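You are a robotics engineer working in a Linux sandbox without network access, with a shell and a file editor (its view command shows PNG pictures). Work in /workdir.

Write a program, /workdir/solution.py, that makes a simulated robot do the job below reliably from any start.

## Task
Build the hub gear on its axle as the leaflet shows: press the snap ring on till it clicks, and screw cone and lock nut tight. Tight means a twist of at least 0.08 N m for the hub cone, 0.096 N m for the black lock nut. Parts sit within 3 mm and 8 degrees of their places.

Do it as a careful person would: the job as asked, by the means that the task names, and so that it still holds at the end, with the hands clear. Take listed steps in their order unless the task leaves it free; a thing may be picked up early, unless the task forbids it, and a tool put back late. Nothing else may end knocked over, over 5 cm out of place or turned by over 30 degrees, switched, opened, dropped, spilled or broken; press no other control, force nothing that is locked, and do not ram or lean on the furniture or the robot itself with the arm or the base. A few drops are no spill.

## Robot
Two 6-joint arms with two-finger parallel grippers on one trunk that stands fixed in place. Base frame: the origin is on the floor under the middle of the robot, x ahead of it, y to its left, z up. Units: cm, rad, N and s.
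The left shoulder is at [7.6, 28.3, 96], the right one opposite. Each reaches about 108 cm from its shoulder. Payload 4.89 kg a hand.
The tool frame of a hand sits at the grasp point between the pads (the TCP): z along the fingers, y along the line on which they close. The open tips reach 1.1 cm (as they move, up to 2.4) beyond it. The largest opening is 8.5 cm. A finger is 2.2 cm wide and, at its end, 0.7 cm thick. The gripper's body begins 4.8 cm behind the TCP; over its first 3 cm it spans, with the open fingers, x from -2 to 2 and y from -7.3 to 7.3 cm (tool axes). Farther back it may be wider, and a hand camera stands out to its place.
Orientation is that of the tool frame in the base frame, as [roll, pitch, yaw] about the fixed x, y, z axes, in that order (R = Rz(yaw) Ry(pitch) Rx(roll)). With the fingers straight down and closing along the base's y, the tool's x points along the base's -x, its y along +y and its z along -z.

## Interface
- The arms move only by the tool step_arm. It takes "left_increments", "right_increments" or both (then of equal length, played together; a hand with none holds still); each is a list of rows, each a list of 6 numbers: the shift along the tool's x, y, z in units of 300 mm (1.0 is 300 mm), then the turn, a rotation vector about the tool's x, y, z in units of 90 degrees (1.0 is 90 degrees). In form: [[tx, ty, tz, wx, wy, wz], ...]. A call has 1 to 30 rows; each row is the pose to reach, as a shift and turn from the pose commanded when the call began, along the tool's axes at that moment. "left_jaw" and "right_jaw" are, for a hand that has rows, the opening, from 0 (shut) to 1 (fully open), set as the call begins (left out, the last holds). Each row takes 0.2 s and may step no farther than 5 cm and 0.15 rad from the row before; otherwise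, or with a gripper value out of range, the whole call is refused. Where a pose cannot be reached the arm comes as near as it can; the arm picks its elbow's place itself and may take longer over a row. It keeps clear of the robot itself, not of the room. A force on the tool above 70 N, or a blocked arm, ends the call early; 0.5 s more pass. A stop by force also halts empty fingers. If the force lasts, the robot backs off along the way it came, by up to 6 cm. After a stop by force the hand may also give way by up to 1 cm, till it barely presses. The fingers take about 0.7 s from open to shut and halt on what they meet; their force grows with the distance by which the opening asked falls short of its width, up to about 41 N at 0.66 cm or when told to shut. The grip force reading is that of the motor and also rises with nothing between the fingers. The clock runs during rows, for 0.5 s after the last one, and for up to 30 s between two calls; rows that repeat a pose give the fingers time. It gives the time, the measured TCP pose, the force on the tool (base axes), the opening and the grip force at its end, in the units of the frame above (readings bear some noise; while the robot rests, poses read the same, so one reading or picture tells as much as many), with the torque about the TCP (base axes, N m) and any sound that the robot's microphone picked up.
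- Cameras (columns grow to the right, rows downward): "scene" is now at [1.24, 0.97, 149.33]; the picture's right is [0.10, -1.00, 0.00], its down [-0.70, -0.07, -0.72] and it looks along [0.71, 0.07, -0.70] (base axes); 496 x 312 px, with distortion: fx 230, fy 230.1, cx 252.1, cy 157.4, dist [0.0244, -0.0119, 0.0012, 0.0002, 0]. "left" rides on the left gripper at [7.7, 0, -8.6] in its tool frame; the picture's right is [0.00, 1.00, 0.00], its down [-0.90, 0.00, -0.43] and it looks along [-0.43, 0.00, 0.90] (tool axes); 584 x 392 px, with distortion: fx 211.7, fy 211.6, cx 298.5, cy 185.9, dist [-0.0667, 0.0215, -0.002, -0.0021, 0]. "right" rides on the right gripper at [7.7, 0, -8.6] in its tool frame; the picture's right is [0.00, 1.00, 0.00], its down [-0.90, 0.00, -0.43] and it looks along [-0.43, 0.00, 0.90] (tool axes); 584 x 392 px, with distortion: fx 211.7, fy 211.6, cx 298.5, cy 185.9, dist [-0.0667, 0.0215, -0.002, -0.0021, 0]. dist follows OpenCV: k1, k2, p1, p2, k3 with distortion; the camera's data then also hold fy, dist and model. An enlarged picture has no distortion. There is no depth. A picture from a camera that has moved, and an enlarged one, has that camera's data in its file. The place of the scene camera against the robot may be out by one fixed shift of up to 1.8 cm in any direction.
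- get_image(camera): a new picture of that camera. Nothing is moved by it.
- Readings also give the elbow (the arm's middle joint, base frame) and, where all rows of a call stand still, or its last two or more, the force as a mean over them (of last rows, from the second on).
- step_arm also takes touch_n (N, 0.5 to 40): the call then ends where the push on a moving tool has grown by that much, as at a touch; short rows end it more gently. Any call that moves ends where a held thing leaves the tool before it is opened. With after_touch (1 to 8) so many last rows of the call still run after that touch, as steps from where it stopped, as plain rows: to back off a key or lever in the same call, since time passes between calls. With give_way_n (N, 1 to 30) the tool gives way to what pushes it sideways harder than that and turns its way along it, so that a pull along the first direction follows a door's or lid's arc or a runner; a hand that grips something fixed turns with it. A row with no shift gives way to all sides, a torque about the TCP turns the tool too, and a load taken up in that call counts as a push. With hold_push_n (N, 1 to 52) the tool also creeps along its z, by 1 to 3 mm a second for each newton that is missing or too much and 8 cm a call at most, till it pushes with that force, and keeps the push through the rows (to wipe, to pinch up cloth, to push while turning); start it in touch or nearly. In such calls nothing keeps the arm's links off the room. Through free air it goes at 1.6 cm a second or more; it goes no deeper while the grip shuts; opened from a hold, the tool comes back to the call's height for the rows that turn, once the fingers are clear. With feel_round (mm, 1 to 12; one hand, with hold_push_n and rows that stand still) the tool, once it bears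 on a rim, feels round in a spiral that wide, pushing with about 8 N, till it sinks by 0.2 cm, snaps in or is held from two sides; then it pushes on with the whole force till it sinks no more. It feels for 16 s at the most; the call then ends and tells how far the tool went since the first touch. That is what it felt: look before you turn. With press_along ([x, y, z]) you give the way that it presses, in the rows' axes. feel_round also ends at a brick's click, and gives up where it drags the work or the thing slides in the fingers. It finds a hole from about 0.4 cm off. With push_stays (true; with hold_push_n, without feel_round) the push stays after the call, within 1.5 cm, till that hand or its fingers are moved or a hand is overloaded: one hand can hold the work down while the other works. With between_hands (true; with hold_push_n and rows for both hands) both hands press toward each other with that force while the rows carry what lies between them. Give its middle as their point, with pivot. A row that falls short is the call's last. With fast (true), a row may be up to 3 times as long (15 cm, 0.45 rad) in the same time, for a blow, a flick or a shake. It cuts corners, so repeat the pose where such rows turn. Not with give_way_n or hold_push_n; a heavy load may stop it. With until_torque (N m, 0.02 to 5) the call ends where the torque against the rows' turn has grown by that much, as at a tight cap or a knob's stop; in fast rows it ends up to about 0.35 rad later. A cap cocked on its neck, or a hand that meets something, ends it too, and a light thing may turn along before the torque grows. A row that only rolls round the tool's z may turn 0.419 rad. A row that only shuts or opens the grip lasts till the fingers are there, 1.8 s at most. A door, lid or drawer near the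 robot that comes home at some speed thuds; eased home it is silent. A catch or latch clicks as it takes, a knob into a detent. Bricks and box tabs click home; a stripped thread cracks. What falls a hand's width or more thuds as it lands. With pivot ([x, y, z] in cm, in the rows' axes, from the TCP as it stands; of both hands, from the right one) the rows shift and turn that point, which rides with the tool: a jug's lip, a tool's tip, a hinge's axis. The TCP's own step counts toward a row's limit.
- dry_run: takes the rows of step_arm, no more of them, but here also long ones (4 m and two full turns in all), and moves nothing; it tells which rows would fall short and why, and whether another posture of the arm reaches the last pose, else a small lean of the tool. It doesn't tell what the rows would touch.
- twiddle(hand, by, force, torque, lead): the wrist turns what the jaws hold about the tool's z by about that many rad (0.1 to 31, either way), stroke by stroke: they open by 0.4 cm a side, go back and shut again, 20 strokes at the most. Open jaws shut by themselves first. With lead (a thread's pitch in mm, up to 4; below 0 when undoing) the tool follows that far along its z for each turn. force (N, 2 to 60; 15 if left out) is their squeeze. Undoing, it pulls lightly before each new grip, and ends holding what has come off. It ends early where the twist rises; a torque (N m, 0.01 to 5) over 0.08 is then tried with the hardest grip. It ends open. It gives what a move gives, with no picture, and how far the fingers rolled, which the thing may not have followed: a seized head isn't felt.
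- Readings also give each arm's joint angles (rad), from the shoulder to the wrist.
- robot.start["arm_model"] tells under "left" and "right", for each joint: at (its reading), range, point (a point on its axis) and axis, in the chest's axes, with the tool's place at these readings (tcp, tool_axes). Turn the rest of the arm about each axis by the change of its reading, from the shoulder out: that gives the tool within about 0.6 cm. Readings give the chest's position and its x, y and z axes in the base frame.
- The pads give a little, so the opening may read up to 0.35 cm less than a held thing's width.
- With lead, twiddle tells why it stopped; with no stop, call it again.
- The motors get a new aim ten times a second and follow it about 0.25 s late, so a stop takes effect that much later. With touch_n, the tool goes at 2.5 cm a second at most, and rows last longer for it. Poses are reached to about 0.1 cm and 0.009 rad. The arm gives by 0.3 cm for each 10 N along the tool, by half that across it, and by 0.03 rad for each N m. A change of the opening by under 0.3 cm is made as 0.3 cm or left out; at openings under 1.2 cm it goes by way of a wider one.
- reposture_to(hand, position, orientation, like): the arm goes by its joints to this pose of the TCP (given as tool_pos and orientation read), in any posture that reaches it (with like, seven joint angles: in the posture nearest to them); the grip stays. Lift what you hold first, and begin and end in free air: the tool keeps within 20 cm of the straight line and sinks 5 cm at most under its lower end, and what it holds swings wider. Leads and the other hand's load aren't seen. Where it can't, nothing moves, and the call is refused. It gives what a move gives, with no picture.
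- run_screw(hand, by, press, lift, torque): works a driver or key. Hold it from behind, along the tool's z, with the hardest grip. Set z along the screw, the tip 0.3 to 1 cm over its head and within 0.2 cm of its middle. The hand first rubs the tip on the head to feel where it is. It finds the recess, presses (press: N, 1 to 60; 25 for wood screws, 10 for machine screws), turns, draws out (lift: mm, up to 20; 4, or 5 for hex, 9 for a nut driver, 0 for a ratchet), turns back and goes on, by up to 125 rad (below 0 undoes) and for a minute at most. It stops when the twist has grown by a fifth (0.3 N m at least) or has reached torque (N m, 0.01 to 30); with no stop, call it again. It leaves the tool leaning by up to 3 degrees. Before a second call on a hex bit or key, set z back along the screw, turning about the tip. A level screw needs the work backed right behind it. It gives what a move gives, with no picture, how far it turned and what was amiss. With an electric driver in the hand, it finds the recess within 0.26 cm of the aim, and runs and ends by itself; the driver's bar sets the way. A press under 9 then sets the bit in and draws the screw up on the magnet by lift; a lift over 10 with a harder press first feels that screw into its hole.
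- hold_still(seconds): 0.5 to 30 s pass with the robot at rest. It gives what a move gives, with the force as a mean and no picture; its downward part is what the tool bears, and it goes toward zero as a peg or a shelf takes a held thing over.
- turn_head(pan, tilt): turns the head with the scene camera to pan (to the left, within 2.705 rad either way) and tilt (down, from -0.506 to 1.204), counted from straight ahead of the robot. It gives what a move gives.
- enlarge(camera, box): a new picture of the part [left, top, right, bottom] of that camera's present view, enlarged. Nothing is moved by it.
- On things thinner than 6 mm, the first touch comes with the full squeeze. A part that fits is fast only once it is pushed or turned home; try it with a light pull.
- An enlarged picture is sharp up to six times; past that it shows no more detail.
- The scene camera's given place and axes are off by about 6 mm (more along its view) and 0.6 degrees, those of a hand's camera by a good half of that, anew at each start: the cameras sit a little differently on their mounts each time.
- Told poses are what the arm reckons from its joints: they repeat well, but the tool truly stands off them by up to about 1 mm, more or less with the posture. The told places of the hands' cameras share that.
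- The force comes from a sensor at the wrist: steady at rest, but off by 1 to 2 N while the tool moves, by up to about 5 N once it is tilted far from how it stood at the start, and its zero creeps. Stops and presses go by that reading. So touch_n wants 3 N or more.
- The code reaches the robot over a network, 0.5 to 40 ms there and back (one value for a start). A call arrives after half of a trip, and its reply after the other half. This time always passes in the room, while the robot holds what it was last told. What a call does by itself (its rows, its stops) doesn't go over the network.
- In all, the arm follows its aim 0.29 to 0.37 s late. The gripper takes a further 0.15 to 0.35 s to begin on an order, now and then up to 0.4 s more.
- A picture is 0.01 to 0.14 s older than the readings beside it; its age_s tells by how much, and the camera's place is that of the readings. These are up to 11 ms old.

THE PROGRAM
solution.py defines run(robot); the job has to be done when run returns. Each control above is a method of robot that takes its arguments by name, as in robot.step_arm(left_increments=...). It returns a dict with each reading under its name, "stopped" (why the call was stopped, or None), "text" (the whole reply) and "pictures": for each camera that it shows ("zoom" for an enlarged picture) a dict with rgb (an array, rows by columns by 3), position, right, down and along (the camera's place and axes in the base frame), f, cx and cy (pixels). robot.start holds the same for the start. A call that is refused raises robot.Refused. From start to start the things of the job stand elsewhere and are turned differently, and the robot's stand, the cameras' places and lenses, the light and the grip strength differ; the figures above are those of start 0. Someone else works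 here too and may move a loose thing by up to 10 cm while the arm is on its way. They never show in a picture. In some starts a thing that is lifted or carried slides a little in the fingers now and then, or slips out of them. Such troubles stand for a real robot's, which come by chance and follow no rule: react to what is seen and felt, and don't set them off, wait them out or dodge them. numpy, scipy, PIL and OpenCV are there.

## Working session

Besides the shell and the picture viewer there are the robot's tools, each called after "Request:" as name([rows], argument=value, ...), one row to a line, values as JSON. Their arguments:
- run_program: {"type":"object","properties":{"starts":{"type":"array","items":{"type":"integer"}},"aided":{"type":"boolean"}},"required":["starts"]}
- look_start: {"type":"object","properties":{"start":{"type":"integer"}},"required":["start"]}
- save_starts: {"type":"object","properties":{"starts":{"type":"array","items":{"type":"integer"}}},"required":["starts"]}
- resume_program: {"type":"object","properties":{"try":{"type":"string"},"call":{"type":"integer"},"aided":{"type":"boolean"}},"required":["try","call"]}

Start 0 reads:
clock: 0.0
left_tool_pos: [61.38, 35.03, 107.63]
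left_orientation: [-3.141, 0.0, -3.141]
left_contact_force: [0.0, 0.0, 0.0]
left_wrist_torque: [0.0, 0.0, 0.0]
left_gripper_width: 8.5
left_grip_force: 0.0
left_joint angles: [-0.117, 0.129, 0.0, 1.602, 1.733, 1.571, -0.117]
left_elbow: [11.5, 41.92, 138.1]
right_tool_pos: [53.36, -17.22, 109.61]
right_orientation: [3.141, 0.0, 3.14]
right_contact_force: [0.0, 0.0, 0.0]
right_wrist_torque: [0.0, 0.0, 0.0]
right_gripper_width: 8.5
right_grip_force: 0.1
right_joint angles: [0.229, 0.066, 0.0, 1.621, 1.688, 1.571, 0.23]
right_elbow: [8.6, -40.7, 138.41]
chest position: [0.01, -0.0, 96.01]
chest axes: [[1.0, 0.0, 0.0], [0.0, 1.0, 0.0], [0.0, 0.0, 1.0]]
head pan, tilt: [0.099, 0.773]
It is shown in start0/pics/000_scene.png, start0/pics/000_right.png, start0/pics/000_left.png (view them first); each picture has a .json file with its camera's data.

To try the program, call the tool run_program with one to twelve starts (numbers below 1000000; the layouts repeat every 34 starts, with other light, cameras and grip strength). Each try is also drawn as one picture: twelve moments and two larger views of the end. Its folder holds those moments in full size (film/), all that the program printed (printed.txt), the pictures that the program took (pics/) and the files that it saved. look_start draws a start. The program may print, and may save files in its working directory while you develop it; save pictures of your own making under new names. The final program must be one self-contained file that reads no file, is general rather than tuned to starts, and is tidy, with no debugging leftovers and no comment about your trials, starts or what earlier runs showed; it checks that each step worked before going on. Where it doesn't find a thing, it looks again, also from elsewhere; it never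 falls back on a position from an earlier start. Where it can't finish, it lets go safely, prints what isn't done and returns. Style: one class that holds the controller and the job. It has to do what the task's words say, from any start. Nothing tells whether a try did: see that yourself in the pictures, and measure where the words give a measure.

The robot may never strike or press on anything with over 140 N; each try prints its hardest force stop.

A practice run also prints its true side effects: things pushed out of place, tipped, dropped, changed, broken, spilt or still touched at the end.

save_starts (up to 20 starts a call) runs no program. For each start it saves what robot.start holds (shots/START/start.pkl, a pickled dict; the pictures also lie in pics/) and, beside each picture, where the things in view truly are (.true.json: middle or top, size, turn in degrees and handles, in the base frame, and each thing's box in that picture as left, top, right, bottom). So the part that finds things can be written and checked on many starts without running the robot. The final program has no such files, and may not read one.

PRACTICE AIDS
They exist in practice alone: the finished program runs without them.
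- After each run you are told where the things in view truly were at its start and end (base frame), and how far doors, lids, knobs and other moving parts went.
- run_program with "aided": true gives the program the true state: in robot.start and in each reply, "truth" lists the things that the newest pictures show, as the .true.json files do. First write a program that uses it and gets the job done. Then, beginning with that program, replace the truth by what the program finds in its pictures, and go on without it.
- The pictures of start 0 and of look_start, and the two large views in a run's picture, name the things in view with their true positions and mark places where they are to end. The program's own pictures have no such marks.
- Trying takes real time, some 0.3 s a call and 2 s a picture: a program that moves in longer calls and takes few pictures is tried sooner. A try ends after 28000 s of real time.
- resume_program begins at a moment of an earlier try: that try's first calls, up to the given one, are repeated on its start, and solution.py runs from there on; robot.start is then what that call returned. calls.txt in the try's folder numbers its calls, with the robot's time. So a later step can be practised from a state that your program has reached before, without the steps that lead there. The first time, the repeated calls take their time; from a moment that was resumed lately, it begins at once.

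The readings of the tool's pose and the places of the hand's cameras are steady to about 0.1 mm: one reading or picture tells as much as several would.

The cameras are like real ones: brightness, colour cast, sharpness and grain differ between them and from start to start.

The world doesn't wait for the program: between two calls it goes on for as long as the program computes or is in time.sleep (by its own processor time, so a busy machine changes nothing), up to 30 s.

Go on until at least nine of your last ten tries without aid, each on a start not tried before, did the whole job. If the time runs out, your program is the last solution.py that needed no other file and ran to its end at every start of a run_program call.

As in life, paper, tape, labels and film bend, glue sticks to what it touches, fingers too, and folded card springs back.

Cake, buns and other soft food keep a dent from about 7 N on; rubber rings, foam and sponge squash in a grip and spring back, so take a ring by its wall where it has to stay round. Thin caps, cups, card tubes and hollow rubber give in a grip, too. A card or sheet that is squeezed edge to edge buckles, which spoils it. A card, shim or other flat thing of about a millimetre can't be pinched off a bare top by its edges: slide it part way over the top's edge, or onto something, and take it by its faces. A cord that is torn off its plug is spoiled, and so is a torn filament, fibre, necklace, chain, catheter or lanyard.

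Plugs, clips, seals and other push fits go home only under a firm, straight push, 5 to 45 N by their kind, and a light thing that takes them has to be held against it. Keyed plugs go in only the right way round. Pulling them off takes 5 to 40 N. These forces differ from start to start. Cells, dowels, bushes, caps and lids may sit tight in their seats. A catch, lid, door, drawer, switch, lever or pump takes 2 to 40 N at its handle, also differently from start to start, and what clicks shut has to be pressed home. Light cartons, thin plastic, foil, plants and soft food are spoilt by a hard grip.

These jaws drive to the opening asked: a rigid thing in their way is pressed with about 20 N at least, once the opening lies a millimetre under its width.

```bash
cd /workdir; ls -laR . | head -50; cat start0/pics/*.json; nproc; free -g; python3 -c "import cv2, scipy, numpy; print(cv2.__version__, scipy.__version__, numpy.__version__)"
```

```text
.:
total 16
drwxr-xr-x  4 agent agent 4096 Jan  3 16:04 .
drwxr-xr-x 22 root  root  4096 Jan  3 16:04 ..
drwxr-xr-x  2 agent agent 4096 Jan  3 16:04 pics
drwxr-xr-x  3 agent agent 4096 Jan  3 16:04 start0

./pics:
total 8
drwxr-xr-x 2 agent agent 4096 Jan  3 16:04 .
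drwxr-xr-x 4 agent agent 4096 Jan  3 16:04 ..

./start0:
total 12
drwxr-xr-x 3 agent agent 4096 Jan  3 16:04 .
drwxr-xr-x 4 agent agent 4096 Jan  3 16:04 ..
drwxr-xr-x 2 agent agent 4096 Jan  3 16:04 pics

./start0/pics:
total 940
drwxr-xr-x 2 agent agent   4096 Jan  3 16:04 .
drwxr-xr-x 3 agent agent   4096 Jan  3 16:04 ..
-rw-r--r-- 1 agent agent    271 Jan  1  1970 000_left.json
-rw-r--r-- 1 agent agent 341392 Jan  1  1970 000_left.png
-rw-r--r-- 1 agent agent    274 Jan  1  1970 000_right.json
-rw-r--r-- 1 agent agent 363186 Jan  1  1970 000_right.png
-rw-r--r-- 1 agent agent    271 Jan  1  1970 000_scene.json
-rw-r--r-- 1 agent agent 230846 Jan  1  1970 000_scene.png
{"position": [53.68, 35.18, 116.24], "right": [-0.0009, 1.0, -0.0003], "down": [0.9027, 0.001, 0.4303], "along": [0.4303, 0.0001, -0.9027], "f": 211.7, "cx": 298.5, "cy": 185.9, "fy": 211.6, "dist": [-0.0667, 0.0215, -0.002, -0.0021, 0], "model": "radial", "age_s": 0.04}{"position": [45.68, -17.09, 118.22], "right": [0.0001, 1.0, -0.0005], "down": [0.9032, 0.0002, 0.4294], "along": [0.4294, -0.0005, -0.9032], "f": 211.7, "cx": 298.5, "cy": 185.9, "fy": 211.6, "dist": [-0.0667, 0.0215, -0.002, -0.0021, 0], "model": "radial", "age_s": 0.046}{"position": [1.24, 0.97, 149.33], "right": [0.0985, -0.9951, 0.0], "down": [-0.6956, -0.0688, -0.7151], "along": [0.7116, 0.0704, -0.699], "f": 230.0, "cx": 252.1, "cy": 157.4, "fy": 230.1, "dist": [0.0244, -0.0119, 0.0012, 0.0002, 0], "model": "radial", "age_s": 0.045}2
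               total        used        free      shared  buff/cache   available
Mem:               3           0           3           0           0           3
Swap:              0           0           0
4.12.0 1.16.1 2.3.5
```

View /workdir/start0/pics/000_scene.png

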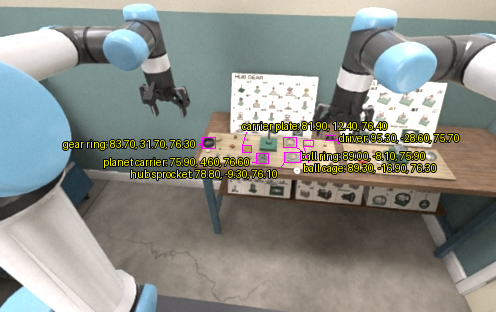

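View /workdir/start0/pics/000_right.png

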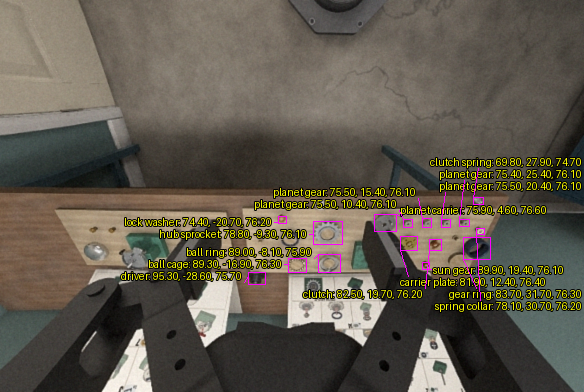

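View /workdir/start0/pics/000_left.png

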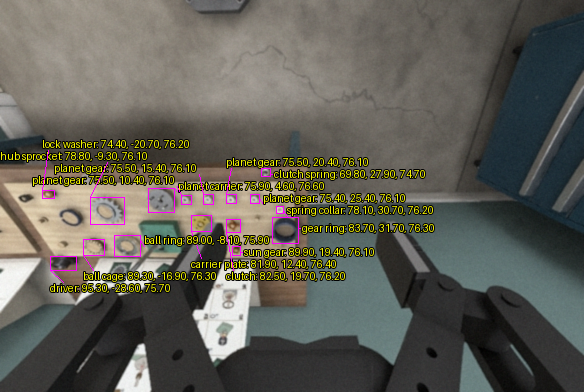

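Request:
save_starts(starts=[0,1,2,3,4,5,6,7,8,9,10,11,12,13,14,15,16,17,18,19])

```text
shots/0: start.pkl, pics/000_scene.true.json, pics/000_right.true.json, pics/000_left.true.json
shots/1: start.pkl, pics/000_scene.true.json, pics/000_right.true.json, pics/000_left.true.json
shots/2: start.pkl, pics/000_scene.true.json, pics/000_right.true.json, pics/000_left.true.json
shots/3: start.pkl, pics/000_scene.true.json, pics/000_right.true.json, pics/000_left.true.json
shots/4: start.pkl, pics/000_scene.true.json, pics/000_right.true.json, pics/000_left.true.json
shots/5: start.pkl, pics/000_scene.true.json, pics/000_right.true.json, pics/000_left.true.json
shots/6: start.pkl, pics/000_scene.true.json, pics/000_right.true.json, pics/000_left.true.json
shots/7: start.pkl, pics/000_scene.true.json, pics/000_right.true.json, pics/000_left.true.json
shots/8: start.pkl, pics/000_scene.true.json, pics/000_right.true.json, pics/000_left.true.json
shots/9: start.pkl, pics/000_scene.true.json, pics/000_right.true.json, pics/000_left.true.json
shots/10: start.pkl, pics/000_scene.true.json, pics/000_right.true.json, pics/000_left.true.json
shots/11: start.pkl, pics/000_scene.true.json, pics/000_right.true.json, pics/000_left.true.json
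shots/12: start.pkl, pics/000_scene.true.json, pics/000_right.true.json, pics/000_left.true.json
shots/13: start.pkl, pics/000_scene.true.json, pics/000_right.true.json, pics/000_left.true.json
shots/14: start.pkl, pics/000_scene.true.json, pics/000_right.true.json, pics/000_left.true.json
shots/15: start.pkl, pics/000_scene.true.json, pics/000_right.true.json, pics/000_left.true.json
shots/16: start.pkl, pics/000_scene.true.json, pics/000_right.true.json, pics/000_left.true.json
shots/17: start.pkl, pics/000_scene.true.json, pics/000_right.true.json, pics/000_left.true.json
shots/18: start.pkl, pics/000_scene.true.json, pics/000_right.true.json, pics/000_left.true.json
shots/19: start.pkl, pics/000_scene.true.json, pics/000_right.true.json, pics/000_left.true.json
```

Request:
look_start(start=1)

```text
clock: 0.0
left_tool_pos: [64.39, 16.47, 100.32]
left_orientation: [3.141, 0.0, 3.142]
left_contact_force: [0.0, 0.0, 0.0]
left_wrist_torque: [0.0, 0.0, 0.0]
left_gripper_width: 8.51
left_grip_force: 0.1
left_joint angles: [0.201, 0.354, 0.0, 1.51, 1.866, 1.571, 0.201]
left_elbow: [20.3, 38.42, 135.81]
right_tool_pos: [60.76, -31.02, 102.56]
right_orientation: [-3.14, 0.002, -3.138]
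right_contact_force: [0.0, 0.0, 0.0]
right_wrist_torque: [0.0, 0.0, 0.0]
right_gripper_width: 8.51
right_grip_force: 0.2
right_joint angles: [-0.044, 0.157, 0.0, 1.705, 1.862, 1.573, -0.047]
right_elbow: [12.72, -41.59, 137.99]
chest position: [-0.02, 0.0, 95.98]
chest axes: [[1.0, 0.0002, 0.0], [-0.0002, 1.0, 0.0], [0.0, 0.0, 1.0]]
head pan, tilt: [-0.019, 0.771]
pictures: runs/002_start1/pics/000_scene.png, runs/002_start1/pics/000_right.png, runs/002_start1/pics/000_left.png
```

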